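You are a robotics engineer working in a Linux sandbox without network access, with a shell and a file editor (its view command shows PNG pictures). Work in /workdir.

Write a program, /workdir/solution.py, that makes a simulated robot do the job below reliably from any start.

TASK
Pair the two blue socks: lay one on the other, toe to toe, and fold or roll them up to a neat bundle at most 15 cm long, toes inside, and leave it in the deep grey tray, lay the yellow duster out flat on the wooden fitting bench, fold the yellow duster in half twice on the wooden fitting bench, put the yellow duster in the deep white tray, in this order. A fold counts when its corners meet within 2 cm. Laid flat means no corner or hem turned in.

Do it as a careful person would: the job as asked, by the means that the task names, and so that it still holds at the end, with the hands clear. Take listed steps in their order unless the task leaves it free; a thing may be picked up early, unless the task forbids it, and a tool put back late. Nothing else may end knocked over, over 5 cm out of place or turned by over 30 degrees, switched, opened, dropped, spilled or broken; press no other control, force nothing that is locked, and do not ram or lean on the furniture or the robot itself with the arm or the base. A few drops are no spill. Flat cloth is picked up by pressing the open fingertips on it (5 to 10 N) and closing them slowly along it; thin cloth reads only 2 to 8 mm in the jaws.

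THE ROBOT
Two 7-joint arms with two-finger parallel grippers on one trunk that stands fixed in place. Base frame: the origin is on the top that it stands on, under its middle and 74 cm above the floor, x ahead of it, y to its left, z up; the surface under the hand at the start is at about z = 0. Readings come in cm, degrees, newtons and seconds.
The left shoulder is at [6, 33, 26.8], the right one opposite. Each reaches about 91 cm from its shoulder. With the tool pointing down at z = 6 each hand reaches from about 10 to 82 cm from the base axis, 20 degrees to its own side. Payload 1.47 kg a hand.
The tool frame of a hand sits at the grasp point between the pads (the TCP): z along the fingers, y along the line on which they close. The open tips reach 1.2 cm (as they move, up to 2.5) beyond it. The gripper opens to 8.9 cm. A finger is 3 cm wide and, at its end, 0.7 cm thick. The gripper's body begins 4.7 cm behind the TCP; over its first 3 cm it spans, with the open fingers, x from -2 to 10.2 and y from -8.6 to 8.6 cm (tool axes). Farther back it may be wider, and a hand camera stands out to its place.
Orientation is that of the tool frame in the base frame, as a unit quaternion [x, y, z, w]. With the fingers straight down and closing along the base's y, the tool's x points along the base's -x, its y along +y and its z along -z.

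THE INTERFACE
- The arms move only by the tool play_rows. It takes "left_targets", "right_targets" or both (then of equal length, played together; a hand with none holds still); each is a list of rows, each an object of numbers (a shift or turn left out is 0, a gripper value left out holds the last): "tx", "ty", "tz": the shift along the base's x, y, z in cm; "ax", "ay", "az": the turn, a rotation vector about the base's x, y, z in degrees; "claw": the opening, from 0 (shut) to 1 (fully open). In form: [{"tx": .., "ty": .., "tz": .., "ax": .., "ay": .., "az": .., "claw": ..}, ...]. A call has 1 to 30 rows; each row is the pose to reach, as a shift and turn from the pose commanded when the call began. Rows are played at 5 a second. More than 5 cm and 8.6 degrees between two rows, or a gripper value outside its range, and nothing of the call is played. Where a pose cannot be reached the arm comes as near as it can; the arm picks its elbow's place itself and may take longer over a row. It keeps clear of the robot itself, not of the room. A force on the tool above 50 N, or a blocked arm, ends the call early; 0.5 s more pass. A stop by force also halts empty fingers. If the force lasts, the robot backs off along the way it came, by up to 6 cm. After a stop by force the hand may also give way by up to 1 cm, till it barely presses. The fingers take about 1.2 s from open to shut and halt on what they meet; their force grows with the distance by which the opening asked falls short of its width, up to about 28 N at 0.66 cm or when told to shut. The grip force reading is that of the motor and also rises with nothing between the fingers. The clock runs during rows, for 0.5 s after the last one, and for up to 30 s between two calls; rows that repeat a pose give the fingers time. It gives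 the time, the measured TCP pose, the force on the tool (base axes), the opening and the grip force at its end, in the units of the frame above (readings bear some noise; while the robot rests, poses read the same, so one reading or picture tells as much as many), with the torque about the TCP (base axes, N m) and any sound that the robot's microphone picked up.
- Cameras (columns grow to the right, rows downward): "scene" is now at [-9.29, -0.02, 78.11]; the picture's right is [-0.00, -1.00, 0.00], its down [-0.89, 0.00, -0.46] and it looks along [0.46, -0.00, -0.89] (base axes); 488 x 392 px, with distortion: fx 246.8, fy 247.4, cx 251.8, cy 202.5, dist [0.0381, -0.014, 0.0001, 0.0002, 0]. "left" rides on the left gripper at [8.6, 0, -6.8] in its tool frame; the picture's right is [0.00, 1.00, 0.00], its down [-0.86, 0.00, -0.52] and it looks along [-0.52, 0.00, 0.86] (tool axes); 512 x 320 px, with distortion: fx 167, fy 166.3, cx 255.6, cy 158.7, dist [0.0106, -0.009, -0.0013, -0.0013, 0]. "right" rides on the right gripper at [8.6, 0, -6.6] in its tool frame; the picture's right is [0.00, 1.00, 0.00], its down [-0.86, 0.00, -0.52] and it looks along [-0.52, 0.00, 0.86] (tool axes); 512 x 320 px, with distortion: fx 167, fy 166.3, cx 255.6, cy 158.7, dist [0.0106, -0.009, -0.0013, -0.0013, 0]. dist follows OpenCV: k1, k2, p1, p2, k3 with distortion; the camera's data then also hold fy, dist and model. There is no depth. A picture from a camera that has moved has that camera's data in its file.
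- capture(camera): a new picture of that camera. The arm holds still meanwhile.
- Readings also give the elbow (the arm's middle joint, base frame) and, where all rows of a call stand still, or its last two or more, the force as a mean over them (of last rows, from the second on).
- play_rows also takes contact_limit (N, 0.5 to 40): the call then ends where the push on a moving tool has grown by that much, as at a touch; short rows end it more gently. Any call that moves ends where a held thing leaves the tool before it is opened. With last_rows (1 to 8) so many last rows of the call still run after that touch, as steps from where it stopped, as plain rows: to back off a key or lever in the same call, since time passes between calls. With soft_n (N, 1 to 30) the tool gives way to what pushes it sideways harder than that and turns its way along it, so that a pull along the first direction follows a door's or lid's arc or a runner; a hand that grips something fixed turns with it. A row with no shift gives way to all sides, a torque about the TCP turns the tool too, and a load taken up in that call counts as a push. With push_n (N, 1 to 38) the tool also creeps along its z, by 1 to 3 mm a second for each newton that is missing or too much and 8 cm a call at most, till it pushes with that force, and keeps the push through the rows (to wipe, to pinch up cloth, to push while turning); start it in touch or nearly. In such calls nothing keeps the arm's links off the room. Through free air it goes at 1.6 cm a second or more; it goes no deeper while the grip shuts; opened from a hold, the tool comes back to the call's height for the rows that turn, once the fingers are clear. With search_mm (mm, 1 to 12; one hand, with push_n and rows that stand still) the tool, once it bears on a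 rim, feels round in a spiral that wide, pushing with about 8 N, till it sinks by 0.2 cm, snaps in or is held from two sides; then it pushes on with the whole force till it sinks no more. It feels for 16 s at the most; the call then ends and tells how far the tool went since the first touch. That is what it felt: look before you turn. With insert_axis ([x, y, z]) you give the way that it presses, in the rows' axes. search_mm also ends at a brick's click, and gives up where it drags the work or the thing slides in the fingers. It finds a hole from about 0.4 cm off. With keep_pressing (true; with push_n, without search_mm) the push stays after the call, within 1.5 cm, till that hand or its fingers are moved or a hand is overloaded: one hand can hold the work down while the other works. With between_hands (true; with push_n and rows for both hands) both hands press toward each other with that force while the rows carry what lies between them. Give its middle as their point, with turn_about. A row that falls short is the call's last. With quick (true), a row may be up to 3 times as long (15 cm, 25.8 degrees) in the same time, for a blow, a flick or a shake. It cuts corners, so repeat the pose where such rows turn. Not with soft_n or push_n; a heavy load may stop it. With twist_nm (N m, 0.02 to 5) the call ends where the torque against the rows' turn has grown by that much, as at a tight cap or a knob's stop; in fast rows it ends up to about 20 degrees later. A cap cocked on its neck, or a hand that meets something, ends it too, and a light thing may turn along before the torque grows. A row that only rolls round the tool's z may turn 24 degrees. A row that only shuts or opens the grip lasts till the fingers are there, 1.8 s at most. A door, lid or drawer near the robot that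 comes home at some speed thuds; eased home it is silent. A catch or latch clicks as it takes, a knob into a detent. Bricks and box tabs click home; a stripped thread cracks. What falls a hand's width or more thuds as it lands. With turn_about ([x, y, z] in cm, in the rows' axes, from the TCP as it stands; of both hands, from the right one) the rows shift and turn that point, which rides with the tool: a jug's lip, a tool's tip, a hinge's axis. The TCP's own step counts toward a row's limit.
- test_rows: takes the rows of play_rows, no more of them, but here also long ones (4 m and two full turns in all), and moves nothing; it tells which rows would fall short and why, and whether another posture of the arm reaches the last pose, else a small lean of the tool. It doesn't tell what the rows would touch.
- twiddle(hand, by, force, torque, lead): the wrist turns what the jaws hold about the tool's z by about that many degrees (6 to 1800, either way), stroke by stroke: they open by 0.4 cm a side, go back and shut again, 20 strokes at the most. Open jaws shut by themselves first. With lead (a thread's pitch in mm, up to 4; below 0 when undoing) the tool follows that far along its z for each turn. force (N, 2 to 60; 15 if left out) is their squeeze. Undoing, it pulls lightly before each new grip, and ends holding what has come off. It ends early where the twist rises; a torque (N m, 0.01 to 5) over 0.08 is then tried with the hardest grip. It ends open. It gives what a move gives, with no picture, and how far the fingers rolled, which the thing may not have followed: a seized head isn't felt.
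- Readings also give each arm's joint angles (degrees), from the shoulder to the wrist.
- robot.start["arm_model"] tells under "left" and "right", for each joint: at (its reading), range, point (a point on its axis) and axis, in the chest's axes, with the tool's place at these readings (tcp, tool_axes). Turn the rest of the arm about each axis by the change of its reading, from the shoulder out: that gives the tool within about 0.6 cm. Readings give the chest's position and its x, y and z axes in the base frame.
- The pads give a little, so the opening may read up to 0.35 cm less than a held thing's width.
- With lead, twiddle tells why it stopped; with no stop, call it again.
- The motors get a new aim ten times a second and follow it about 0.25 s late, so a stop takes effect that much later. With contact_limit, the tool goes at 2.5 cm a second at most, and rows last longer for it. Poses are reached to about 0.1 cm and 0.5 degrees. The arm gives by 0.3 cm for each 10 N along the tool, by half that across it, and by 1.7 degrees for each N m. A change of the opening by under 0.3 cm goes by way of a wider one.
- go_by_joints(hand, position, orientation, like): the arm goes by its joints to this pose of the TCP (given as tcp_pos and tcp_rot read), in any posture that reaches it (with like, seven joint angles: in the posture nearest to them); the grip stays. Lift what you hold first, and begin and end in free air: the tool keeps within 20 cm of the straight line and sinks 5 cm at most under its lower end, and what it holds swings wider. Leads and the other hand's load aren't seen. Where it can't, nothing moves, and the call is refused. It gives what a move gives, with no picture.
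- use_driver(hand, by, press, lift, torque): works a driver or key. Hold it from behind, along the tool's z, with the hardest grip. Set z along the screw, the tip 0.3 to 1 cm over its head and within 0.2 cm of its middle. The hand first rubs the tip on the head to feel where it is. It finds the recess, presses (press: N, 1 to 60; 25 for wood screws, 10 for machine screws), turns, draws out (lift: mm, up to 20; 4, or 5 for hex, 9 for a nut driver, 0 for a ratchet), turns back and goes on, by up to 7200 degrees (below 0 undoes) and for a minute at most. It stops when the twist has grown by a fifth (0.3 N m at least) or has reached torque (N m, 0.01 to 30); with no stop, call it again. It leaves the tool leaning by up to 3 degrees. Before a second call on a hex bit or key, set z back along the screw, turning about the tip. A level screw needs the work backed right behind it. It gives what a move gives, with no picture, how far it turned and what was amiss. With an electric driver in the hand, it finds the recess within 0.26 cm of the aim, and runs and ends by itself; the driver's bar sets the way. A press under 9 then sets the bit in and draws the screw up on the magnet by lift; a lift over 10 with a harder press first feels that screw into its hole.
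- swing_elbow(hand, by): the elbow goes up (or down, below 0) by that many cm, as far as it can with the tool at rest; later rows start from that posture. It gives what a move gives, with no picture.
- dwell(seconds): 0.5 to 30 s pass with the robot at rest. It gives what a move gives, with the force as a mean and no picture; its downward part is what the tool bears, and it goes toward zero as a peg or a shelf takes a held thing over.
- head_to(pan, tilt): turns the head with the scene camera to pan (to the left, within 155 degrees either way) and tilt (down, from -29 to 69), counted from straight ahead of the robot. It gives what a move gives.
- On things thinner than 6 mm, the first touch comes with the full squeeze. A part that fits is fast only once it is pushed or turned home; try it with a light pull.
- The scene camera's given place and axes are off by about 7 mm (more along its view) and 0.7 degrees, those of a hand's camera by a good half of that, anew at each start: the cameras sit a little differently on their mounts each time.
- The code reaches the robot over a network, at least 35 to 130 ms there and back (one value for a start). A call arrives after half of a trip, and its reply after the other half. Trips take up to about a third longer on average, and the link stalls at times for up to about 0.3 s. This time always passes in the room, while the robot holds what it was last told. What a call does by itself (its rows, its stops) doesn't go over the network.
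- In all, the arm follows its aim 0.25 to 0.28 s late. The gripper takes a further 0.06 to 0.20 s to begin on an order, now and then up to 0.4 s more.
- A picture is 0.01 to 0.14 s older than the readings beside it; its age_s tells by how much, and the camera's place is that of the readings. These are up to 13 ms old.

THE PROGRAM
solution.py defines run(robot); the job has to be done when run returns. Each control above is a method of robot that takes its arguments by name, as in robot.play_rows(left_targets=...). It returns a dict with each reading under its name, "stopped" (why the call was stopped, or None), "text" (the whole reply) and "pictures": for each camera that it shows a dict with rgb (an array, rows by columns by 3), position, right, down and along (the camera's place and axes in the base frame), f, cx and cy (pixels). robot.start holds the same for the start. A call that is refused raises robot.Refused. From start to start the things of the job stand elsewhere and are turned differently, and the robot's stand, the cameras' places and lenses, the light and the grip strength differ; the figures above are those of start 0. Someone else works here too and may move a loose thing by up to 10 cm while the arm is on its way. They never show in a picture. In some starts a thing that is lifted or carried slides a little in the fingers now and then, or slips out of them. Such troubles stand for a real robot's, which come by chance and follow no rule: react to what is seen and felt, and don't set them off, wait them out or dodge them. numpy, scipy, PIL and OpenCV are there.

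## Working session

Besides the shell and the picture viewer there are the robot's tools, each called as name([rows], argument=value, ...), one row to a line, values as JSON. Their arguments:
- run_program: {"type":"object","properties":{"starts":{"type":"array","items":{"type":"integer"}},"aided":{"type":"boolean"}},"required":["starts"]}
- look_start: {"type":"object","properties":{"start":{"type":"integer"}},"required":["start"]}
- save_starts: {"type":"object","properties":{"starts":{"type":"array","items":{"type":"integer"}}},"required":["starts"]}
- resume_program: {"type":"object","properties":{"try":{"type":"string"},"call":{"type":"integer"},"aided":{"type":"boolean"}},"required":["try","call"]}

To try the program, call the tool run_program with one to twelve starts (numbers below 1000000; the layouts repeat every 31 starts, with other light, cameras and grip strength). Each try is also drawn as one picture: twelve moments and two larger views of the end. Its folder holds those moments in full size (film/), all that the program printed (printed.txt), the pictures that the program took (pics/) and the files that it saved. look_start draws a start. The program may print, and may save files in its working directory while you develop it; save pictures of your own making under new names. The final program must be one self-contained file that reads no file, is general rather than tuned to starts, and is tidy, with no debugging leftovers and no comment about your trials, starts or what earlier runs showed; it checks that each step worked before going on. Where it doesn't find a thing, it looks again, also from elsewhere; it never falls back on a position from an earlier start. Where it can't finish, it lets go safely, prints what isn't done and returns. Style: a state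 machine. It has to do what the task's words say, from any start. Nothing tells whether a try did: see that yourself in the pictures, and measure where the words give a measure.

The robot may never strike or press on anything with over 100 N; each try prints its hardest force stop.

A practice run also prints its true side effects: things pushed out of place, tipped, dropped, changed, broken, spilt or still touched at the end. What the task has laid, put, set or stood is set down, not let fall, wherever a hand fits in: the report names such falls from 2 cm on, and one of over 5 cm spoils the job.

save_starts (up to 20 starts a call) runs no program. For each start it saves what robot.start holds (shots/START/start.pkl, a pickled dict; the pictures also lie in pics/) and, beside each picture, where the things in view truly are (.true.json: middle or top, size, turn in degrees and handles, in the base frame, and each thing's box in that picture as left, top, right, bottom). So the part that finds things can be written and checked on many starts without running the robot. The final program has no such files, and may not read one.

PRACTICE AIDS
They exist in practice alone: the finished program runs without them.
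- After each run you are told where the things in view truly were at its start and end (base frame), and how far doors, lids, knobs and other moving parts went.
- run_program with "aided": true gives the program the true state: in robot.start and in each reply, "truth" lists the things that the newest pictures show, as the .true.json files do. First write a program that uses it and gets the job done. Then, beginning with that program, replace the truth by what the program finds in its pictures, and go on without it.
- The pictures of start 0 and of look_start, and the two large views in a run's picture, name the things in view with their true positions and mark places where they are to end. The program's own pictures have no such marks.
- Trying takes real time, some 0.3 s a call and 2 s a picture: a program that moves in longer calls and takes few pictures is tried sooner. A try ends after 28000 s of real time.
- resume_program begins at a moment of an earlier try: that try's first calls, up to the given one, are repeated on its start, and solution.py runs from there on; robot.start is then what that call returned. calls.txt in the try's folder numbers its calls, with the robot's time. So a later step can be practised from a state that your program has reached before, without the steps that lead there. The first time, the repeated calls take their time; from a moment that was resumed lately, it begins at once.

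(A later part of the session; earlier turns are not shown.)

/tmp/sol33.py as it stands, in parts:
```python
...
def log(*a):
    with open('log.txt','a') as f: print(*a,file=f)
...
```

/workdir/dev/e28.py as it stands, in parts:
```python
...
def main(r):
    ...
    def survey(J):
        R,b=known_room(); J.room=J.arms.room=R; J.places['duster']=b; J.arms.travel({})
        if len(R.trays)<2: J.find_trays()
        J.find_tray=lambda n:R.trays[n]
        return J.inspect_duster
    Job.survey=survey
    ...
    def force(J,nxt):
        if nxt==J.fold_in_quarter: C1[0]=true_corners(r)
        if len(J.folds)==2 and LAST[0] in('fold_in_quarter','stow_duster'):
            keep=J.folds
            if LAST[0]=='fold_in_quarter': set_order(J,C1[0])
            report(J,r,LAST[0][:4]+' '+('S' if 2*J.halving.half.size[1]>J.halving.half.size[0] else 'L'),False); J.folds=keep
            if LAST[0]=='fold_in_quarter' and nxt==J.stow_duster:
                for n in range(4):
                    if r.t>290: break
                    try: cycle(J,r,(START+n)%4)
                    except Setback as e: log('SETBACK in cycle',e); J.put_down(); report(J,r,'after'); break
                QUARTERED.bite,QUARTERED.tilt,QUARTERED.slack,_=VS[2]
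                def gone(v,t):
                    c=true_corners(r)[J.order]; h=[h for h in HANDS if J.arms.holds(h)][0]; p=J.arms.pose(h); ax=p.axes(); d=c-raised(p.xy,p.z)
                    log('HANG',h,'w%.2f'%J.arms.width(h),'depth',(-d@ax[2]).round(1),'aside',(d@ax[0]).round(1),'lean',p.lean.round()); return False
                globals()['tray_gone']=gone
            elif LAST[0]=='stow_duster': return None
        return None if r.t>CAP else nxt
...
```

```bash
cd /workdir; cat > /tmp/t_area.py <<'E'
import re,glob,numpy as np
rows=[]
for f in sorted(glob.glob('/workdir/runs/04[2-6]_start*/log.txt')+glob.glob('/workdir/runs/049_start*/log.txt')+glob.glob('/workdir/runs/050_start*/log.txt')):
    T=open(f).read()
    for m in re.finditer(r'R fold ([SL]) m(\S+) u (\S+) v (\S+) z (\S+) top (\S+) size (\S+) area (\d+)',T):
        seen=re.findall(r'SEEN \[\((\d+), \[(\S+), (\S+)\]',T[:m.start()])
        flat=[s for s in seen if int(s[0])>760]; half=[s for s in seen if 380<int(s[0])<470]
        if not flat or not half: continue
        fl=np.array(flat[-1],float); hf=np.array(half[-1],float)
        sz=np.array(m[7].split(','),float); a=int(m[8])
        rows.append((float(m[2]),f[14:17]+f[23:27],m[1],a,fl[0],hf[0],4*a/fl[0],2*a/hf[0],4*a/fl[1]/fl[2],sz,m[3],m[4],m[5]))
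for r in sorted(rows,key=lambda r:r[3]): print('m%.1f %s %s a%d flat%d half%d  %.3f %.3f %.3f'%r[:9],r[9],'u',r[10],'v',r[11],'z',r[12])
E
python /tmp/t_area.py; cat src/b_vision.py | sed -n 1,260p
```

```text
m1.2 046713/ S a217 flat814 half424  1.066 1.024 1.037 [14.7 15.3] u 1.1,0.5,0.0 v -0.4,-0.1,-0.1 z 0.3,0.7,1.8,2.7
m2.3 046697/ S a220 flat809 half427  1.088 1.030 1.062 [15.2 15.3] u 1.1,-0.5,-1.2 v -0.0,0.2,-0.1 z 0.3,0.9,1.5,2.1
m1.8 044651/ S a221 flat815 half426  1.085 1.038 1.052 [15.3 15.1] u 1.0,0.8,-0.8 v -0.1,-0.2,-0.2 z 0.3,0.8,2.0,2.6
m1.1 0501006 S a221 flat803 half418  1.101 1.057 1.071 [14.9 15.5] u 0.9,0.3,-0.2 v 0.0,0.7,0.3 z 0.3,0.8,1.4,2.2
m1.7 044666/ S a222 flat825 half434  1.076 1.023 1.064 [15.2 15.6] u 1.4,0.5,-0.2 v 0.2,0.2,-0.4 z 0.3,1.0,1.6,2.5
m2.1 044670/ S a222 flat821 half438  1.082 1.014 1.071 [15.2 15.7] u 1.6,0.8,-0.3 v 0.2,0.6,-0.7 z 0.3,0.8,1.4,2.5
m2.1 0501004 S a222 flat814 half427  1.091 1.040 1.072 [14.9 15.5] u 1.8,0.9,0.8 v -1.1,0.2,-0.9 z 0.3,0.4,1.6,2.9
m1.4 044660/ S a223 flat813 half421  1.097 1.059 1.070 [15.  15.3] u 0.8,0.6,-0.5 v -0.2,-0.2,0.1 z 0.3,1.0,1.5,2.0
m1.5 044665/ S a223 flat788 half406  1.132 1.099 1.091 [14.9 15.5] u 0.8,0.7,-0.4 v 0.1,-1.0,-0.8 z 0.5,1.0,1.5,2.4
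m1.5 044669/ S a224 flat815 half419  1.099 1.069 1.074 [15.3 15.2] u 0.5,0.8,-0.8 v -0.2,-0.2,-0.3 z 0.3,0.8,1.4,2.0
m1.8 046689/ S a224 flat815 half437  1.099 1.025 1.078 [14.9 15.7] u 1.5,1.0,0.4 v 0.2,0.6,-1.2 z 0.3,0.8,1.3,2.4
m1.5 046708/ S a225 flat814 half429  1.106 1.049 1.071 [15.4 15.3] u 1.0,0.8,-0.4 v -0.2,0.1,-0.1 z 0.3,0.8,1.3,2.0
m1.9 0501000 S a225 flat809 half428  1.112 1.051 1.079 [15.5 15.3] u 0.9,1.9,0.4 v 0.0,-0.1,-0.4 z 0.3,0.7,1.1,2.1
m7.0 044652/ L a226 flat818 half418  1.105 1.081 1.095 [16. 15.] u 0.7,0.6,-6.2 v -0.5,0.2,0.1 z 0.3,0.5,1.2,4.7
m1.9 046682/ S a226 flat816 half428  1.108 1.056 1.080 [15.5 15.5] u 1.7,0.4,-0.1 v -0.9,-0.0,-0.7 z 0.3,0.4,1.7,2.6
m1.6 046693/ S a226 flat811 half428  1.115 1.056 1.080 [15.3 15.3] u 0.8,0.8,-0.7 v -0.1,0.2,0.3 z 0.3,1.0,1.6,2.1
m1.6 046690/ L a228 flat812 half428  1.123 1.065 1.097 [16.2 14.7] u 1.4,1.4,0.1 v -0.0,0.6,0.9 z 0.3,0.8,1.4,2.2
m1.4 0501005 S a228 flat817 half423  1.116 1.078 1.104 [15.5 15.5] u 0.9,1.4,0.4 v 0.1,0.4,-0.3 z 0.3,0.8,1.4,2.1
m2.1 0501008 S a228 flat820 half429  1.112 1.063 1.093 [15.3 15.7] u 0.9,2.1,0.9 v 0.9,0.5,0.5 z 0.3,0.8,1.2,2.0
m2.1 044658/ L a229 flat808 half413  1.134 1.109 1.110 [15.9 15.1] u 1.2,0.4,-0.4 v -0.4,0.7,0.9 z 0.3,0.8,1.1,2.5
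m1.8 044659/ S a229 flat820 half437  1.117 1.048 1.087 [15.3 15.7] u 1.5,1.5,0.3 v 0.3,0.4,-1.0 z 0.3,0.7,1.3,2.1
m1.2 046691/ S a229 flat815 half423  1.124 1.083 1.095 [15.2 15.6] u 0.8,1.2,0.2 v -0.4,-0.2,0.1 z 0.3,0.7,1.3,1.9
m1.7 0501011 S a229 flat825 half412  1.110 1.112 1.068 [15.5 15.7] u 0.3,0.8,-0.7 v -0.1,-0.2,0.6 z 0.3,1.0,1.5,1.7
m1.8 046700/ S a230 flat811 half430  1.134 1.070 1.103 [15.6 15.7] u 0.7,1.7,0.5 v 0.2,-0.5,-0.8 z 0.3,1.2,1.2,2.1
m1.4 046701/ S a230 flat817 half428  1.126 1.075 1.096 [15.5 15.5] u 1.2,1.4,-0.0 v -0.3,0.3,0.4 z 0.3,0.8,1.3,2.0
m1.5 044662/ S a232 flat818 half430  1.134 1.079 1.113 [15.5 15.6] u 0.9,1.3,-0.1 v 0.4,0.8,0.7 z 0.3,0.9,1.4,2.2
m2.0 044655/ L a233 flat820 half418  1.137 1.115 1.117 [16.1 15.3] u 0.1,1.0,0.2 v -1.0,0.5,1.1 z 0.3,0.8,0.6,2.0
m2.5 0501001 S a235 flat814 half440  1.155 1.068 1.131 [15.9 15.6] u 1.1,2.5,1.2 v 0.6,0.4,-0.8 z 0.3,0.7,0.8,2.0
m2.1 0501010 S a236 flat818 half429  1.154 1.100 1.120 [15.7 15.7] u 0.8,2.1,0.4 v -0.0,0.4,0.7 z 0.3,0.9,1.4,2.1
m2.4 046686/ S a237 flat815 half432  1.163 1.097 1.133 [15.8 16. ] u 0.8,2.3,0.7 v 0.7,0.7,1.1 z 0.3,0.8,1.1,2.0
m1.9 0501007 S a237 flat816 half421  1.162 1.126 1.129 [15.4 16.2] u 0.7,1.1,-0.5 v -0.2,0.7,1.4 z 0.3,0.9,1.3,1.7
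m2.6 0501009 S a237 flat820 half430  1.156 1.102 1.140 [15.7 15.7] u 1.2,2.6,1.1 v 0.2,0.3,0.7 z 0.3,0.8,1.1,1.9
m2.3 046702/ S a239 flat815 half428  1.173 1.117 1.146 [15.6 16.3] u 0.8,2.1,0.3 v 0.5,0.7,1.3 z 0.3,0.8,1.1,1.7
m2.5 0501003 S a240 flat815 half422  1.178 1.137 1.151 [15.6 17. ] u 0.4,0.8,-0.6 v -0.1,1.7,2.2 z 0.3,0.9,0.7,1.4


# --------------------------------------------------------------------------------------------
# Pictures
# --------------------------------------------------------------------------------------------

BENCH_SIZE = np.array([134.0, 78.0])
WOOD = np.array([1.21, 1.0, 0.733])     # the bench's red, green and blue in neutral light


class Grid:
    """A square raster on a level plane; rows run along x and columns along y."""

    def __init__(self, centre, half, cell):
        self.cell = cell
        self.origin = np.asarray(centre, float) - half
        steps = np.arange(int(2 * half / cell) + 1) * cell
        self.points = np.stack(np.meshgrid(self.origin[0] + steps, self.origin[1] + steps, indexing="ij"), -1)

    def sample(self, values, xy, outside=0.0):
        index = np.moveaxis((np.asarray(xy, float) - self.origin) / self.cell, -1, 0)
        flat = ndimage.map_coordinates(values.astype(np.float32), index.reshape(2, -1), order=1, cval=outside)
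        return flat.reshape(index.shape[1:])

    def blobs(self, mask, least_area):
        """The connected parts of a mask, largest first."""
        labels, count = ndimage.label(mask)
        areas = np.bincount(labels.ravel(), minlength=count + 1)[1:] * self.cell ** 2
        return [labels == i + 1 for i in np.argsort(-areas) if areas[i] >= least_area]

    def outline(self, mask, spacing):
        """Evenly spaced points anticlockwise round a blob."""
        contours = cv2.findContours(mask.astype(np.uint8), cv2.RETR_EXTERNAL, cv2.CHAIN_APPROX_NONE)[0]
        points = self.origin + max(contours, key=len)[:, 0, ::-1] * self.cell
        points = ndimage.gaussian_filter1d(points, 1.2, axis=0, mode="wrap")
        if cross(points, np.roll(points, -1, axis=0)).sum() < 0:
            points = points[::-1]
        loop = np.vstack([points, points[:1]])
        run = np.r_[0.0, np.cumsum(norm(np.diff(loop, axis=0)))]
        marks = np.linspace(0, run[-1], max(int(run[-1] / spacing), 8), endpoint=False)
        return np.stack([np.interp(marks, run, loop[:, k]) for k in range(2)], -1)


class View:
    """One picture with the place of its camera."""

    def __init__(self, picture):
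        self.rgb = np.asarray(picture["rgb"], np.float32)
        self.position = np.array(picture["position"], float)
        self.axes = np.array([picture["right"], picture["down"], picture["along"]], float)
        self.focal = np.array([picture["f"], picture.get("fy", picture["f"])], float)
        self.middle = np.array([picture["cx"], picture["cy"]], float)
        self.lens = np.array(picture.get("dist", np.zeros(5)), float)
        self.blocked = np.zeros(self.rgb.shape[:2], bool)

    def project(self, points):
        local = (np.asarray(points, float) - self.position) @ self.axes.T
        depth = np.maximum(local[..., 2], 1e-3)
        x, y = local[..., 0] / depth, local[..., 1] / depth
        k1, k2, p1, p2, k3 = self.lens
        r2 = np.minimum(x * x + y * y, 4.5)
        gain = 1 + r2 * (k1 + r2 * (k2 + r2 * k3))
        bent = np.stack([x * gain + 2 * p1 * x * y + p2 * (r2 + 2 * x * x),
                         y * gain + p1 * (r2 + 2 * y * y) + 2 * p2 * x * y], -1)
        return np.where(local[..., 2:] > 0.5, np.clip(bent * self.focal + self.middle, -1e4, 1e4), -1e4)

    def from_above(self, grid, z):
        """The colours of a level plane as seen from above, and where that plane is in view."""
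        points = np.dstack([grid.points, np.full(grid.points.shape[:2], z)])
        pixels = self.project(points).astype(np.float32)
        colours = cv2.remap(cv2.GaussianBlur(self.rgb, (0, 0), 0.6), pixels, None, cv2.INTER_LINEAR)
        seen = cv2.remap((~self.blocked).astype(np.float32), pixels, None, cv2.INTER_LINEAR) > 0.99
        return colours + 4.0, seen

    def balance(self, bench):
        """Takes the colour cast out of the picture, judged by the bench's wood."""
        grid = Grid(bench.centre, 80.0, 1.0)
        colours, seen = self.from_above(grid, 0.0)
        tint = colours / colours[..., 1:2] / WOOD
        wood = seen & (bench.distance(grid.points) < -2.0) & (np.abs(np.log(tint)) < [0.13, 1.0, 0.2]).all(axis=-1)
        if wood.sum() > 100:
            self.rgb = ((self.rgb + 4.0) / np.median(tint[wood], axis=0) - 4.0).astype(np.float32)

    def block(self, balls):
        """Marks the parts of the picture that balls cover."""
        canvas = self.blocked.astype(np.uint8)
        for centre, radius in zip(balls.centres, balls.radii):
            ray = direction(centre - self.position)
            side = direction(np.cross(ray, self.axes[1]))
            pixels = self.project(centre + 1.05 * radius * unit(np.arange(0.0, 360.0, 30.0)) @ [side, np.cross(ray, side)])
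            if pixels.min() > -1e4:
                cv2.fillConvexPoly(canvas, cv2.convexHull(pixels.round().astype(np.int32)), 1)
        self.blocked = canvas > 0

    def block_fingers(self, tcp, rotation, opening):
        """Marks the parts of a hand camera's picture that its own gripper covers."""
        canvas = np.zeros(self.blocked.shape, np.uint8)
        end = finger_length(opening)
        for side in (-1, 1):
            corners = [[x, side * (opening / 2 + y), z] for x in (-1.7, 1.7)
                       for y, z in ((-0.15, end + 0.15), (1.1, end + 0.15), (-0.3, -4.7), (4.4, -4.7), (2.0, end - 2.5))]
            pixels = self.project(tcp + rotation.apply(corners))
            cv2.fillConvexPoly(canvas, cv2.convexHull(pixels.round().astype(np.int32)), 1)
        canvas[int(self.project(tcp + rotation.apply([2.0, 0.0, -4.4]))[1]):] = 1
        self.blocked = canvas > 0

    def mount_error(self, tcp, rotation, opening):
        """How far a hand camera sits from its given place, in tool axes, judged by where its open
        fingertips appear. None if they do not stand out from what is behind them."""
        def expected(error):
            marks = []
            for side in (-1, 1):
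                near = self.project(tcp + rotation.apply([1.43, side * (opening / 2 + 0.49), finger_length(opening)] - error))
                far = self.project(tcp + rotation.apply([-1.0, side * opening / 2, finger_length(opening)] - error))
                marks += [near[0], near[1], far[0]]
            return np.array(marks)

        found = []
        for side, (u, v, _) in zip((-1, 1), expected(np.zeros(3)).round().astype(int).reshape(2, 3)):
            window = cv2.GaussianBlur(self.rgb[v - 16:v + 44, u - 28:u + 28].max(axis=2), (0, 0), 0.6)
            window = cv2.resize(window, None, fx=4, fy=4, interpolation=cv2.INTER_CUBIC)
            dark, light = np.percentile(window, [12, 60])
            labels, _ = ndimage.label(window < (dark + light) / 2)
            if light < 1.6 * dark or not labels[-1].any():
                return None
            rows, columns = np.nonzero(labels == np.bincount(labels[-1])[1:].argmax() + 1)
            innermost = columns.max() + 1 if side < 0 else columns.min()
            found += [(columns[rows < rows.min() + 10].mean() + 0.5) / 4 + u - 28.5,
                      rows.min() / 4 + v - 16.5, innermost / 4 + u - 28.5]
        fit = least_squares(lambda error: expected(error) - found, np.zeros(3))
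        return fit.x if np.abs(fit.fun).max() < 1.5 and norm(fit.x) < 2.0 else None


def is_yellow(colours):
    red, green, blue = np.moveaxis(colours, -1, 0)
    fair = (green > 1.9 * blue) & (red < 1.55 * green) & (red > green) & (red > 35)
    return ndimage.binary_propagation(fair & (green > 2.25 * blue), mask=fair)


def is_blue(colours):
    red, green, blue = np.moveaxis(colours, -1, 0)
    sure = (blue > 1.42 * red) & (blue > 1.17 * green) & (blue > 30)
    sure = ndimage.binary_opening(sure, iterations=2)
    return ndimage.binary_dilation(sure, iterations=4, mask=blue > red)


@dataclass
class Corner:
    """A corner of an outline."""
    xy: np.ndarray
    inward: np.ndarray      # along its bisector
    angle: float
    legs: tuple             # how far the outline runs straight before and after it
    blunt: float            # how far the outline stays from the point
    index: int

    def quality(self):
        """Near 1 for a sharp right angle with straight sides, as a cloth's own corner has."""
        sides = np.clip(np.array(self.legs) / 6.0, 0.0, 1.0) ** 0.7
        return float(np.exp(-((self.angle - 88) / 20) ** 2 - (max(self.blunt - 0.3, 0.0) / 0.45) ** 2) * sides.prod())


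class Shape:
    """A patch of cloth as seen from above."""
    SPACING = 0.2           # of the outline's points
    SPAN = 9                # points to either side over which an angle is taken

    def __init__(self, grid, mask, seen):
        self.grid, self.mask, self.seen = grid, ndimage.binary_fill_holes(mask), seen
        self.points = grid.points[self.mask]
        self.area = len(self.points) * grid.cell ** 2
        self.centre = self.points.mean(axis=0)
        self.outline = grid.outline(self.mask, self.SPACING)
        self.unseen = grid.sample(ndimage.binary_erosion(seen, iterations=3), self.outline) < 0.5
        self.whole = not self.unseen.any()
        self.box = Box.around(self.outline)

    def cut_at_notches(self):
        """The patches that it falls into when it is cut between its two sharpest notches."""
        angles = self.angles()
        notches = np.nonzero(angles == ndimage.maximum_filter1d(angles, 25, mode="wrap"))[0]
        ends = self.outline[notches[np.argsort(-angles[notches])[:2]]]
        ends = (ends + 0.5 * direction(ends - ends.mean(axis=0)) - self.grid.origin) / self.grid.cell
        mask = cv2.line(self.mask.astype(np.uint8), *map(tuple, ends[[0, -1], ::-1].round().astype(int).tolist()), 0, 2)
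        return [Shape(self.grid, blob, self.seen) for blob in self.grid.blobs(mask > 0, 25.0)]

    def distance(self, xy):
        """How far points are outside it; below zero inside."""
        cells = ndimage.distance_transform_edt(~self.mask) - ndimage.distance_transform_edt(self.mask)
        return self.grid.sample(cells * self.grid.cell, xy, outside=50.0)

    def end(self, outward, start=None):
        """Where the outline crosses the line that leads outward from a point, or from the middle."""
        start = self.centre if start is None else start
        along, across = turned(self.points - start, -heading(outward)).T
        return start + outward * along[np.abs(across) < 1.5].max()

    def tip(self, one, other):
        """Where its outermost edges meet at the corner that lies in two directions at right angles."""
        axes = np.array([one, other])
        inside = ((self.outline @ axes.T).max(axis=0) - 3.0) @ axes
        return self.end(one, inside) + self.end(other, inside) - inside

    def extent(self, along):
        """Its length along a direction and its width across that."""
        return np.ptp(turned(self.outline, -heading(along)), axis=0)

    def arc(self, index, start, end):
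        """The outline from start to end cm after the point with this index."""
        first, last = round(start / self.SPACING), round(end / self.SPACING)
        step = 1 if last >= first else -1
        return self.outline[(index + np.arange(first, last + step, step)) % len(self.outline)]

    def straight_run(self, index, sign):
        length = 2.0
        while length < 40:
            points = self.arc(index, sign * 0.7, sign * (length + 0.5))
            middle, along = fit_line(points)
            if np.abs(cross(points - middle, along)).max() > 0.2 + 0.01 * length:
                break
            length += 0.5
        return length

    def angles(self):
        """The inner angle at each point of the outline."""
        before, after = (np.roll(self.outline, shift, axis=0) - self.outline for shift in (self.SPAN, -self.SPAN))
        return (heading(before) - heading(after)) % 360

    def corners(self, widest=150.0):
        angles, span = self.angles(), self.SPAN
        sharpest = angles == ndimage.minimum_filter1d(angles, 2 * span + 1, mode="wrap")
        hidden = ndimage.maximum_filter1d(self.unseen.astype(int), 2 * span + 1, mode="wrap") > 0
        found = []
        for i in np.nonzero(sharpest & (angles < widest) & ~hidden)[0]:
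            legs = [self.straight_run(i, sign) for sign in (-1, 1)]
            back, ahead = (fit_line(self.arc(i, sign * 0.7, sign * min(max(leg - 0.5, 2.0), 4.5)))
                           for sign, leg in zip((-1, 1), legs))
            point = meet(back, ahead)
            blunt = float(norm(self.arc(i, -1.5, 1.5) - point).min())
            found.append(Corner(point if blunt < 0.7 else self.outline[i], direction(back[1] + ahead[1]),
                                (heading(back[1]) - heading(ahead[1])) % 360, tuple(legs), blunt, int(i)))
        return found


def cloth_in(view, colour, around, z=0.3, half=34.0, least_area=25.0):
    """The patches of a colour within a square on the bench, largest first."""
    grid = Grid(around, half, 0.1)
    colours, seen = view.from_above(grid, z)
    return [Shape(grid, blob, seen) for blob in grid.blobs(colour(colours) & seen, least_area)]


def shift_since(shape, view, colour, near):
    """How far a shape's outline round a point is out in a newer picture; None if it is not there."""
    grid = Grid(near, 9.0, 0.1)
    colours, seen = view.from_above(grid, 0.3)
    mask = ndimage.binary_opening(colour(colours) & seen, iterations=2)
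    distance = ndimage.distance_transform_edt(~(mask & ndimage.binary_dilation(seen & ~mask))) * grid.cell
    points = shape.outline[norm(shape.outline - near) < norm(shape.outline - near).min() + 3.5]
    points = points[grid.sample(ndimage.binary_erosion(seen, iterations=6), points) > 0.5]
    if len(points) < 10 or not mask.any():
```

```bash
cd /workdir; grep -H "^R stow\|^R V" runs/04[2-9]_start*/log.txt runs/050_start*/log.txt | sed 's/runs.//; s/.log.txt//; s/_start/ /' | awk '{a=$NF; print a, $0}' | sort -n | cut -c1-150; echo; for f in $(grep -l "peel_duster" runs/04[0-9]_start*/log.txt); do echo $f $(grep "^==" $f | sed 's/== //; s/inspect_duster/i/; s/_duster//; s/fold_in_//' | grep -v socks | grep -v "fold_toes\|fold_heels" | tr '\n' ' '); done | cut -c1-330
```

```text
209 046 713:R stow S m1.5 u 1.5,0.6,0.3 v -0.0,-0.3,-0.2 z 0.7,1.0,1.7,2.9 top 4.0 size 14.7,15.2 area 209
211 044 660:R stow S m1.7 u 1.0,0.8,-0.6 v -0.5,-0.6,0.0 z 0.7,1.2,2.0,2.6 top 3.4 size 14.7,15.3 area 211
212 046 708:R stow S m1.6 u 0.7,0.5,-0.9 v -0.8,-0.7,-0.7 z 0.7,1.0,1.7,2.5 top 3.4 size 14.9,15.4 area 212
213 044 651:R stow S m1.8 u 1.0,0.9,-0.8 v -0.2,-0.5,0.2 z 0.7,1.1,1.8,3.0 top 3.7 size 14.9,15.2 area 213
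213 046 691:R stow S m1.5 u 0.5,0.7,-0.4 v -0.4,-0.0,0.8 z 0.8,1.4,1.8,2.6 top 4.1 size 14.7,15.1 area 213
213 046 697:R stow S m2.1 u 1.1,-0.1,-0.9 v 0.1,0.1,0.1 z 0.7,1.0,1.9,2.5 top 4.1 size 15.0,15.1 area 213
214 050 1003:R stow S m2.9 u 0.9,1.0,-1.1 v 1.8,1.5,2.7 z 0.7,0.9,2.6,3.0 top 4.5 size 15.2,15.4 area 214
215 044 658:R stow L m1.8 u 0.5,0.4,-0.8 v 0.4,1.1,1.6 z 0.7,1.1,1.6,2.3 top 4.3 size 15.1,15.0 area 215
215 046 682:R stow S m2.6 u 2.3,0.8,0.8 v -1.3,-0.6,-0.8 z 0.7,0.8,1.6,3.0 top 3.7 size 15.0,15.2 area 215
216 044 659:R stow S m2.0 u 1.5,1.9,1.4 v 0.9,0.6,-0.6 z 0.7,0.7,1.2,2.7 top 3.7 size 15.2,15.3 area 216
216 044 665:R stow S m2.4 u 1.2,1.7,0.6 v -0.1,-1.8,-1.0 z 0.7,1.2,1.7,3.3 top 4.1 size 14.7,15.8 area 216
217 044 666:R stow S m1.8 u 1.8,0.8,0.5 v 0.4,0.5,0.5 z 0.7,1.0,1.6,3.0 top 3.9 size 15.2,15.5 area 217
217 046 686:R stow S m1.6 u -0.1,1.2,-0.4 v 1.3,0.8,1.2 z 0.7,1.1,1.2,2.3 top 3.6 size 15.3,15.1 area 217
217 046 689:R stow S m1.9 u 1.6,1.3,0.9 v 0.7,0.2,-1.1 z 0.7,0.8,1.7,2.8 top 3.3 size 15.0,15.5 area 217
218 046 701:R stow S m1.9 u 1.2,1.3,-0.4 v 0.0,0.5,1.1 z 0.7,1.0,1.4,2.2 top 3.7 size 15.2,15.2 area 218
218 050 1007:R stow S m2.4 u 1.6,1.5,-0.5 v 0.2,-1.4,-0.1 z 0.7,1.2,3.0,3.4 top 4.3 size 15.3,16.7 area 218
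218 050 1008:R stow S m2.1 u 1.1,2.0,0.2 v 1.6,0.4,1.0 z 0.7,0.9,1.4,2.4 top 4.0 size 15.7,15.4 area 218
219 046 700:R stow S m1.9 u 1.0,1.8,0.3 v 0.3,-0.6,-0.8 z 0.7,1.8,1.7,2.6 top 3.3 size 15.3,15.4 area 219
220 044 662:R stow S m1.4 u 0.6,1.1,-0.1 v 0.1,0.5,1.1 z 0.7,1.2,2.1,3.6 top 3.9 size 15.3,15.5 area 220
220 044 669:R stow S m1.7 u 0.6,1.0,-0.5 v -0.4,-0.5,0.2 z 0.7,1.0,1.6,2.5 top 3.6 size 15.0,15.5 area 220
220 050 1004:R V0 m2.2 u 2.2,1.3,1.5 v -0.2,0.3,-0.7 z 0.3,1.4,2.3,4.4 top 4.4 size 14.7,15.5 area 220
220 050 1006:R V2 m1.5 u 1.5,0.7,0.3 v -0.3,0.2,0.2 z 0.3,0.7,1.3,2.1 top 3.2 size 14.8,15.7 area 220
220 050 1006:R stow S m2.6 u 1.9,1.3,-0.5 v -0.2,0.3,0.7 z 0.7,0.9,1.6,2.4 top 3.6 size 15.6,15.3 area 220
220 050 1011:R V1 m2.5 u 0.7,0.7,-1.3 v 0.0,-2.0,-0.4 z 0.3,0.8,2.0,1.7 top 3.9 size 15.4,16.2 area 220
221 050 1005:R V1 m1.4 u 1.1,1.2,-0.2 v -0.1,0.0,0.1 z 0.3,0.6,1.1,2.1 top 3.6 size 15.4,15.9 area 221
221 050 1005:R stow S m2.9 u 1.7,1.8,-0.2 v -1.1,-2.2,-1.6 z 0.7,0.7,1.5,2.5 top 3.8 size 15.1,15.8 area 221
221 050 1006:R V3 m1.8 u 1.7,0.7,0.1 v -0.6,-0.2,-0.1 z 0.3,0.6,1.4,2.0 top 3.3 size 14.9,15.7 area 221
221 050 1007:R V1 m2.4 u 1.1,1.3,-0.7 v -0.5,-1.5,-0.3 z 0.3,0.7,2.3,2.4 top 4.1 size 15.4,16.4 area 221
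222 046 702:R stow S m2.4 u 0.7,1.6,-0.2 v 0.9,-0.3,1.4 z 0.7,1.4,1.4,1.9 top 3.6 size 15.4,15.4 area 222
222 050 1003:R V2 m2.6 u 0.6,0.9,-1.4 v 0.5,0.0,1.3 z 0.3,0.5,1.4,1.2 top 3.7 size 15.2,15.9 area 222
222 050 1005:R V2 m1.8 u 1.0,1.0,-0.7 v -1.0,-1.5,-1.0 z 0.3,0.3,1.1,2.2 top 3.5 size 15.0,16.7 area 222
222 050 1007:R V3 m2.5 u 0.8,1.2,0.0 v 0.2,0.7,2.5 z 0.4,0.6,0.4,0.7 top 4.0 size 15.3,15.5 area 222
222 050 1011:R stow S m3.2 u 0.2,0.2,-1.6 v 0.2,-2.9,-1.1 z 0.7,3.2,3.9,3.8 top 4.3 size 15.2,16.9 area 222
223 044 652:R stow L m2.1 u 1.5,1.8,0.5 v -0.6,-0.4,1.1 z 0.7,0.7,1.2,2.8 top 4.9 size 16.4,14.3 area 223
223 044 670:R stow S m2.5 u 2.5,1.9,0.9 v 0.4,0.5,-0.1 z 0.7,0.8,1.3,2.9 top 3.5 size 15.6,15.4 area 223
223 046 690:R stow L m2.3 u 2.1,2.2,0.8 v -0.8,-0.3,0.5 z 0.9,0.7,1.2,2.4 top 4.0 size 16.3,14.4 area 223
223 046 693:R stow S m2.2 u 2.1,1.9,0.2 v 0.3,-0.1,0.9 z 0.7,1.1,1.6,2.3 top 3.4 size 15.5,15.3 area 223
223 050 1003:R V1 m2.5 u 0.6,0.9,-1.3 v 0.2,0.1,1.4 z 0.3,0.8,1.3,1.0 top 3.7 size 15.2,15.9 area 223
223 050 1007:R V2 m2.4 u 1.1,1.1,-0.8 v -0.7,-2.1,-0.9 z 0.3,0.7,2.3,2.7 top 4.2 size 15.4,17.0 area 223
223 050 1009:R stow S m2.9 u 1.6,2.8,1.2 v 0.0,-0.4,-0.1 z 0.7,0.7,0.7,1.9 top 3.6 size 15.7,15.4 area 223
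223 050 1011:R V0 m2.5 u 0.7,1.0,-1.2 v 0.1,-1.0,0.3 z 0.3,0.8,1.8,1.4 top 3.3 size 15.2,15.6 area 223
223 050 1011:R V2 m2.7 u 0.3,0.3,-1.7 v 0.2,-2.5,-0.8 z 0.3,0.8,2.3,1.8 top 3.7 size 15.3,16.5 area 223
224 050 1000:R V0 m2.4 u 1.0,2.4,0.9 v 0.5,-0.1,0.2 z 0.3,0.5,0.7,2.3 top 3.1 size 15.8,15.4 area 224
224 050 1006:R V0 m2.0 u 1.6,0.8,-0.4 v -0.6,-0.4,-0.3 z 0.3,0.5,1.4,2.0 top 3.2 size 15.2,16.1 area 224
224 050 1007:R V0 m2.4 u 0.9,1.2,-0.9 v -0.4,-1.2,-0.1 z 0.3,0.6,1.4,1.4 top 3.0 size 15.5,15.5 area 224
225 050 1011:R V3 m2.2 u 0.3,1.0,-0.8 v -0.1,-0.4,0.9 z 0.3,0.8,1.3,1.1 top 3.4 size 15.2,15.8 area 225
226 050 1000:R stow S m3.8 u 2.2,3.5,1.3 v -1.5,-1.4,-1.4 z 0.7,0.7,2.5,3.3 top 3.8 size 16.4,15.9 area 226
226 050 1008:R V0 m1.8 u 0.7,1.8,0.6 v 0.9,0.4,0.7 z 0.3,0.8,1.0,2.1 top 3.2 size 15.3,15.9 area 226
226 050 1009:R V1 m3.3 u 1.2,2.7,1.5 v -0.8,-1.9,-1.2 z 0.3,0.3,0.3,1.7 top 3.3 size 15.2,16.0 area 226
227 050 1000:R V1 m2.9 u 1.5,2.8,0.6 v 0.2,-0.5,-0.0 z 0.3,0.3,0.5,1.8 top 3.3 size 16.2,15.7 area 227
227 050 1004:R V1 m3.5 u 2.5,1.4,1.2 v -2.5,-2.2,-2.6 z 0.3,0.3,1.1,3.2 top 3.5 size 15.0,16.5 area 227
228 050 1003:R V0 m2.7 u 0.7,1.1,-0.7 v -0.5,0.2,1.8 z 0.3,0.7,0.9,0.7 top 3.6 size 15.2,16.0 area 228
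228 050 1003:R V3 m2.9 u 0.4,0.8,-0.7 v -0.6,0.7,2.2 z 0.3,0.6,0.4,0.6 top 3.5 size 15.3,15.8 area 228
228 050 1010:R stow S m3.7 u 2.4,2.9,1.2 v -1.5,-2.2,-1.2 z 0.7,0.7,1.3,2.2 top 3.9 size 16.4,15.8 area 228
229 050 1004:R stow S m3.4 u 2.7,1.3,1.2 v -2.1,-2.1,-2.3 z 0.7,0.7,1.8,3.8 top 4.0 size 15.2,16.6 area 229
231 050 1001:R V1 m3.5 u 1.5,2.5,1.4 v -0.7,-2.4,-3.2 z 0.3,0.6,0.9,2.1 top 3.1 size 15.2,16.9 area 231
231 050 1010:R V0 m3.8 u 2.5,3.3,1.8 v -1.3,-1.8,-0.7 z 0.3,0.3,0.4,1.2 top 3.2 size 16.4,15.8 area 231
233 044 655:R stow L m2.2 u 0.8,1.4,0.3 v -0.8,0.8,1.4 z 0.7,1.0,0.7,1.5 top 3.6 size 16.2,15.4 area 233
233 050 1000:R V2 m3.7 u 2.1,3.3,0.9 v -0.8,-1.7,-1.5 z 0.3,0.3,0.6,1.9 top 2.9 size 16.3,16.2 area 233
233 050 1000:R V3 m4.3 u 2.5,3.8,1.4 v -1.1,-2.1,-1.6 z 0.3,0.3,0.7,1.9 top 2.9 size 16.5,16.4 area 233
234 050 1010:R V3 m4.6 u 2.9,4.4,2.8 v -0.7,-1.2,-0.1 z 0.3,0.3,0.3,1.1 top 3.4 size 16.6,15.5 area 234
235 050 1010:R V2 m3.8 u 2.0,3.2,2.0 v -1.9,-2.0,-1.1 z 0.5,0.5,0.4,1.5 top 3.6 size 16.0,16.3 area 235
237 050 1001:R V2 m4.4 u 1.9,3.0,1.3 v -0.7,-3.2,-4.0 z 0.3,0.3,1.1,2.2 top 2.9 size 15.6,17.6 area 237
238 050 1001:R stow S m5.5 u 1.3,2.0,0.1 v -0.6,-5.1,-5.5 z 0.7,0.7,2.4,3.5 top 3.5 size 16.0,18.8 area 238
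239 050 1001:R V3 m4.7 u 1.7,2.4,0.7 v -0.3,-4.1,-4.0 z 0.3,0.3,1.0,2.6 top 3.2 size 15.4,18.2 area 239
247 050 1001:R V0 m5.4 u 1.8,2.5,0.6 v -0.9,-4.8,-5.1 z 0.3,0.3,1.2,2.2 top 3.1 size 15.8,18.8 area 247

runs/044_start656/log.txt i0 drag i0 spread i0 spread i0 drag i0 drag i0 spread i0 peel i0 drag i0 drag i0 spread i0
```

```bash
cd /workdir; for r in 040 041 042 043 044 046 047 049 050; do for d in runs/${r}_start*; do [ -f $d/calls.txt ] && echo -n "$(tail -1 $d/calls.txt | awk '{printf "%d", $2}')@$(date -r $d/calls.txt +%H:%M) "; done; echo " <- $r sol $(date -r $(ls -d runs/${r}_start* | head -1)/solution.py +%H:%M) $(head -1 $(ls -d runs/${r}_start* | head -1)/log.txt 2>/dev/null)"; done; ls -la --time-style=full-iso runs/047_start1005/pics | awk '{print $7,$9}' | sed -n '4,200p' | awk 'NR%16==1'
```

```text
458@00:00 389@00:00 163@00:00 501@00:00 449@00:00 475@00:00 452@00:00 393@00:00 413@00:00 462@00:00 429@00:00 429@00:00  <- 040 sol 01:38 start 591 Wed Dec 23 01:38:24 2026
351@00:00 440@00:00 1136@00:00 490@00:00 396@00:00 472@00:00 368@00:00 479@00:00 654@00:00 428@00:00 407@00:00 461@00:00  <- 041 sol 03:06 
42@00:00  <- 042 sol 04:20 
38@00:00  <- 043 sol 04:22 
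205@00:00 251@00:00 244@00:00 395@00:00 288@00:00 195@00:00 204@00:00 200@00:00 213@00:00 254@00:00 218@00:00 249@00:00  <- 044 sol 04:29 start 651 Wed Dec 23 04:29:08 2026
235@00:00 238@00:00 235@00:00 282@00:00 231@00:00 234@00:00 231@00:00 263@00:00 219@00:00 232@00:00 234@00:00 226@00:00  <- 046 sol 05:03 start 682 Wed Dec 23 05:03:14 2026
537@00:00 392@00:00 657@00:00 495@00:00 468@00:00 552@00:00 447@00:00 418@00:00 780@00:00 505@00:00 470@00:00 395@00:00  <- 047 sol 05:26 
3@00:00 3@00:00  <- 049 sol 06:24 start 1005 Wed Dec 23 06:24:49 2026
351@00:00 338@00:00 458@00:00 346@00:00 328@00:00 360@00:00 341@00:00 342@00:00 351@00:00 347@00:00 350@00:00 337@00:00  <- 050 sol 06:29 start 1000 Wed Dec 23 06:29:50 2026
00:00:00.000000000 000_left.json
00:00:00.000000000 015_scene.json
00:00:00.000000000 059_left.json
00:00:00.000000000 133_left.json
00:00:00.000000000 180_left.json
00:00:00.000000000 244_right.json
00:00:00.000000000 285_left.json
00:00:00.000000000 325_left.json
```

View /workdir/runs/047_start1005/film.png

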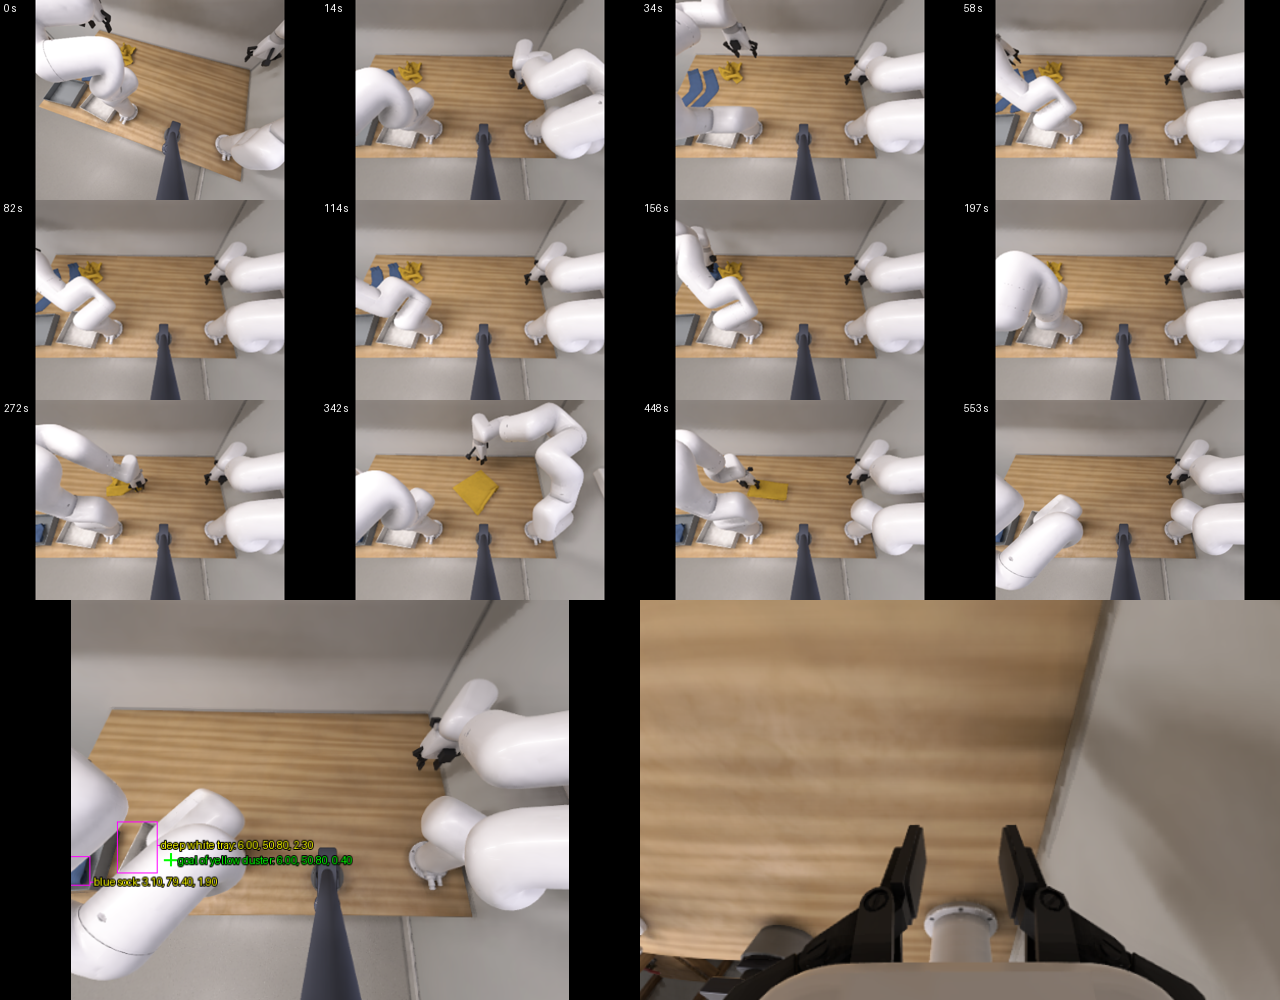

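```bash
cd /workdir; for f in $(grep -l "== peel_duster" runs/0*_start*/log.txt); do echo $f $(grep "^==" $f | sed 's/== //; s/inspect_duster/i/; s/_duster//; s/fold_in_//' | grep -v socks | grep -v "fold_toes\|fold_heels" | tr '\n' ' '); done | sed 's/runs.//; s/.log.txt//' | cut -c1-300; cat dev/e26.py; cat dev/plan.txt; cat dev/tail.py dev/hooks.py
```

```text
030_start373 i0 drag i0 spread i0 spread i0 drag i0 peel i0 drag i0 drag i0 drag i0 peel i0 spread i0 spread i0 half i1 quarter i2 xfer xlook
030_start380 i0 drag i0 spread i0 half i1 quarter i2 xfer xlook i0 peel i0 spread i0 drag i0 spread i0 peel i0 drag i0 spread i0 half i1 quarter i2 xfer xfer xlook
030_start381 i0 drag i0 spread i0 half i1 quarter i2 xfer xlook xfer xlook xfer xlook xfer xlook xfer xlook i0 peel i0 spread i0 drag i0 spread
030_start383 i0 drag i0 spread i0 spread i0 half i1 quarter i2 xfer xlook xfer xlook i0 peel i0 drag i0 drag i0 peel i0 spread i0 spread i0 half i1 quarter i2 xfer xlook
030_start387 i0 drag i0 spread i0 half i1 quarter i2 xfer xlook xfer xlook i0 peel i0 spread i0 spread i0 half i1 quarter i2 xfer xlook
030_start391 i0 drag i0 drag i0 half i1 quarter i2 xfer xlook xfer xlook xfer xlook i0 peel i0 spread i0 spread i0 peel i0 drag i0 drag i0 drag
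030_start392 i0 drag i0 spread i0 spread i0 half i1 quarter i2 xfer xlook xfer xlook i0 peel i0 drag i0 spread i0 spread i0 half i1 quarter i2 xfer xlook xfer xlook
030_start402 i0 drag i0 spread i0 spread i0 half i1 quarter i2 xfer xlook xfer xlook xfer xlook xfer xlook xfer xlook i0 peel i0 drag i0 drag i0 spread i0
031_start411 i0 drag i0 spread i0 spread i0 peel i0 drag i0 spread
033_start439 i0 drag i0 spread i0 drag i0 drag i0 drag i0 peel i0 drag i0 drag i0 drag i0 peel i0
033_start440 i0 drag i0 drag i0 spread i0 peel i0 drag i0 spread i0 spread i0 spread i0
036_start476 i0 drag i0 spread i0 spread i0 peel i0 drag i0 spread i0 spread i0 half i1 middle look
036_start485 i0 drag i0 spread i0 spread i0 spread i0 peel i0 spread i0
037_start496 i0 drag i0 spread i0 half i1 quarter i2 check2 peel i0 drag i0 drag i0 peel i0 drag i0 drag i0 drag i0 drag i0 spread i0 peel i0 drag i0
037_start498 i0 drag i0 drag i0 spread i0 peel i0 drag i0 drag i0 peel i0 drag i0 drag i0 peel i0 drag i0 drag i0 peel i0 spread i0
037_start499 i0 drag i0 i0 spread i0 half i1 quarter i2 check2 stow i3 check3 peel i0 drag i0 spread i0 drag i0 peel i0 spread i0 spread i0
037_start500 i0 drag i0 drag i0 spread i0 half i1 quarter i2 check2 peel i0 spread i0 spread i0 spread i0 spread i0 peel i0 drag i0 drag i0 spread i0
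037_start503 i0 drag i0 spread i0 half i1 quarter i2 check2 stow i3 check3 peel i0 drag i0 spread i0 spread i0 half i1 quarter i2 check2 stow i3 check3
037_start505 i0 drag i0 spread i0 half i1 quarter i2 check2 peel i0 spread i0 spread i0 spread i0 half i1 quarter i2 check2 stow i3 check3
037_start506 i0 drag i0 spread i0 spread i0 drag i0 peel i0 drag i0 drag i0 i0 peel i0 spread i0 spread i0 half i1
037_start509 i0 drag i0 drag i0 spread i0 peel i0 spread i0 spread i0 half i1 quarter i2 check2 stow i3 check3
037_start511 i0 drag i0 spread i0 half i1 quarter i2 check2 stow i3 check3 peel i0 peel i0 drag i0 spread i0 spread i0 half i1 quarter i2 check2 stow i3 check3
037_start515 i0 drag i0 spread i0 half i1 quarter i2 check2 peel i0 spread i0 spread i0 half i1 quarter i2 check2 stow i3 check3
037_start522 i0 drag i0 spread i0 half i1 quarter i2 check2 stow i3 check3 peel i0 spread i0 spread i0 half i1 quarter i2 check2 stow i3 check3
044_start656 i0 drag i0 spread i0 spread i0 drag i0 drag i0 spread i0 peel i0 drag i0 drag i0 spread i0
050_start1002 i0 drag i0 spread i0 spread i0 spread i0 spread i0 peel i0 spread i0 spread i0 half i1
CAP=560; PEEK[0]=False
def set_order(J,c):
    u=J.folds[1]; s=(c[:,:2]-c[:,:2].mean(0))@u>0; to,fr=[sorted([i for i in range(4) if s[i]==k],key=lambda i:c[i,2]) for k in(True,False)]
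    J.order=[to[0],to[1],fr[1],fr[0]]
def main(r):
    Q=eval(open('/workdir/dev/plan.txt').read()).get(START,{}); setvar(Q); C1=[None]
    def survey(J):
        R,b=known_room(); J.room=J.arms.room=R; J.places['duster']=b; J.arms.travel({})
        if len(R.trays)<2: J.find_trays()
        J.find_tray=lambda n:R.trays[n]
        return J.inspect_duster
    if Q.get('DUSTER'): Job.survey=survey
    def accept(J,shape): log('R WOULD RESTART',shape.box.size,round(shape.area)); return shape.area<2.6*J.halving.half.size.prod()/2**len(J.folds)
    if not Q.get('RESTART'): Job.accept=accept
    def force(J,nxt):
        if nxt==J.fold_in_quarter: C1[0]=true_corners(r)
        if len(J.folds)==2 and LAST[0] in('fold_in_quarter','stow_duster'):
            keep=J.folds
            if LAST[0]=='fold_in_quarter': set_order(J,C1[0])
            report(J,r,LAST[0][:4]+' '+('S' if 2*J.halving.half.size[1]>J.halving.half.size[0] else 'L'),False); J.folds=keep
        return None if r.t>CAP else nxt
    FORCE[0]=force; real_run(r)
{682: {'DUSTER': 1, 'CAP': 300}, 686: {'DUSTER': 1, 'CAP': 300, 'BACK': 1.5}, 689: {'DUSTER': 1, 'CAP': 300, 'HIGHER': 1.5}, 690: {'DUSTER': 1, 'CAP': 300}, 691: {'DUSTER': 1, 'CAP': 300, 'BACK': 1.5}, 693: {'DUSTER': 1, 'CAP': 300, 'HIGHER': 1.5}, 697: {'DUSTER': 1, 'CAP': 300}, 700: {'DUSTER': 1, 'CAP': 300, 'BACK': 1.5}, 701: {'DUSTER': 1, 'CAP': 300, 'HIGHER': 1.5}, 702: {'DUSTER': 1, 'CAP': 300}, 708: {'DUSTER': 1, 'CAP': 300, 'BACK': 1.5}, 713: {'DUSTER': 1, 'CAP': 300, 'HIGHER': 1.5}}

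# ---- development aids ----
import os, time
np.set_printoptions(precision=2, suppress=True, linewidth=200)
START = int(os.getcwd().split('start')[-1].split('_')[0])
def log(*a):
    with open('log.txt','a') as f: print(*a,file=f)
class Spy:
    def __init__(s, robot):
        s.r=robot; s.start=robot.start; s.Refused=robot.Refused; s.n=0; s.truth=robot.start.get('truth'); s.t=0
    def __getattr__(s,name):
        def call(**k):
            t=time.time(); r=getattr(s.r,name)(**k); s.n+=1; s.t=r.get('time_s',s.t)
            hs=[h for h in HANDS if h+'_targets' in k or k.get('hand')==h]
            n=max([len(k.get(h+'_targets',[])) for h in HANDS])
            log(f"[{s.n}] {name} {n or ''} r{time.time()-t:.0f} t{r.get('time_s','')} {(r.get('stopped') or '')[:90]} {' '.join(r.get('pictures',{}))}", *[f"{h[0]} {r.get(h+'_tcp_pos')} F{r.get(h+'_ft_force')} w{r.get(h+'_gripper_width')} g{r.get(h+'_gripper_force')} E{np.round(r.get(h+'_elbow',0)).astype(int).tolist()} J{np.round(r.get(h+'_joint angles',0)).astype(int).tolist()} M{r.get(h+'_wrist_torque')}".replace(', ',',') for h in hs])
            if name=='go_by_joints': log('     like',np.round(k['like']).astype(int).tolist())
            s.live=r.get('truth')
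            if name=='capture' and isinstance(r.get('truth'),list):
                s.truth=r['truth']
                for t in r['truth']:
                    if 'own_corners' in t and t['name'][:4] in WATCH: log('     T',t['name'][:4],t['own_corners'],'top',t['top_z'],'open',t['lies_open'])
            return r
        return call
WATCH=['blue','yell']
_pic=Arms.picture
def _picture(self,camera):
    v=_pic(self,camera); v.tag=f'{self.robot.n:03d}'
    import pickle; os.makedirs('views',exist_ok=True)
    pickle.dump(dict(v.__dict__,rgb=np.clip(v.rgb+0.5,0,255).astype(np.uint8),blocked=np.packbits(v.blocked)),open(f'views/{v.tag}_{camera}_{NOTE[0]}.pkl','wb')); return v
Arms.picture=_picture
NOTE=['']
def note(t): NOTE[0]=t; log('==',t)
real_run=globals().get('run')
def run(robot):
    import traceback
    r=Spy(robot); log('start',START,time.ctime())
    try: main(r)
    except Exception as e: log(traceback.format_exc()); print('EXC',repr(e)[:100])
    log('end',time.ctime())
def V(*a): return np.array(a,float)

def true_room(T):
    b=[t for t in T if 'bench' in t['name']][0]; R=Room(Box(V(*b['top'][:2]),b['yaw'],V(134,78)))
    for t in T:
        if 'tray' in t['name']: R.trays[t['name'].split()[1]]=Box(V(*t.get('centre',t.get('top'))[:2]),t['yaw'],V(21,20))
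    return R

import traceback, json
LAST=['']; FORCE=[None]; PEEK=[True]
STAGE={'stack_socks':1,'fold_toes':2,'fold_heels':3,'stow_socks':4,'fold_in_half':1,'fold_in_quarter':2,'stow_duster':3}
def hook(name):
    f=getattr(Job,name)
    def g(J):
        if name.startswith('inspect'): note(f'{name}{STAGE.get(LAST[0],0) if (name[8:]=="socks")==("sock" in LAST[0] or LAST[0] in("fold_toes","fold_heels")) else 0}')
        else: note(name); LAST[0]=name
        t=time.process_time()
        try: nxt=f(J)
        except Exception as e:
            log('SETBACK',e)
            if not isinstance(e,Setback): log(traceback.format_exc())
            raise
        log('CPU %.1f'%(time.process_time()-t))
        if name=='survey' and 'truth' in J.arms.robot.start:
            R=known_room()[0]; log('ROOM',J.room.wall_offsets-R.wall_offsets,[(k,round(float(norm(t.centre-R.trays[k].centre)),1)) for k,t in J.room.trays.items() if k in R.trays])
        if name=='inspect_duster' and J.spread and nxt==J.spread_duster: log('SPREAD',J.spread.centre,heading(J.spread.ahead),J.spread.height)
        if name.startswith('inspect') and FORCE[0]: nxt=FORCE[0](J,nxt)
        return nxt
    g.__name__=name; setattr(Job,name,g)
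for _n in [*ATTEMPTS,'inspect_socks','inspect_duster']: hook(_n)
_find=Job.find
def find(J,name):
    S=_find(J,name)
    if name=='duster' and J.folds: log('AX',(S[0].box.centre.round(1).tolist(),round(float(S[0].box.angle),1),round(float(heading(J.folds[-1])),1),round(float(heading(J.folds[0])),1),*J.halving.half.size.round(1).tolist()))
    log('SEEN',[(round(s.area),s.box.size.round(1).tolist(),round(float(norm(s.outline[::3,None]-s.outline[::3]).max()),1)) for s in S]); return S
Job.find=find
_ft=Job.find_tray
def find_tray(J,name):
    old=NOTE[0]; NOTE[0]='tray'
    try: t=_ft(J,name)
    finally: NOTE[0]=old
    log('TRAY',name,t.centre.round(1),t.angle); return t
Job.find_tray=find_tray
_scoop,_open=Arms.scoop,Arms.open_from
def peek(): return PEEK[0] and any(k in NOTE[0] for k in('stow_duster','quarter','test'))
def scoop(A,grips,*a):
    _scoop(A,grips,*a); log('HELD',*[A.width(h) for h in grips])
    if peek(): A.picture(next(iter(grips)))
def open_from(A,hand,*a):
    if peek(): A.picture(hand)
    _open(A,hand,*a)
    if peek(): A.picture(hand)
Arms.scoop,Arms.open_from=scoop,open_from
def setvar(v):
    log('VAR',v)
    for k,x in v.items():
        if isinstance(x,dict) and not isinstance(globals().get(k),dict): globals()[k].__dict__.update(x)
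        else: globals()[k]=x
def known_room():
    o=json.load(open('/workdir/dev/rooms.json'))[str(START%31)]; B=lambda b:Box(V(*b[0]),b[1],V(*b[2]))
    R=Room(B(o['bench'])); R.trays={k:B(t) for k,t in o['trays'].items()}; return R,Box(V(*o['duster']),0.,V(24,24))
def true_corners(r): return V(*[t for t in r.truth if 'duster' in t['name']][0]['own_corners'])
```

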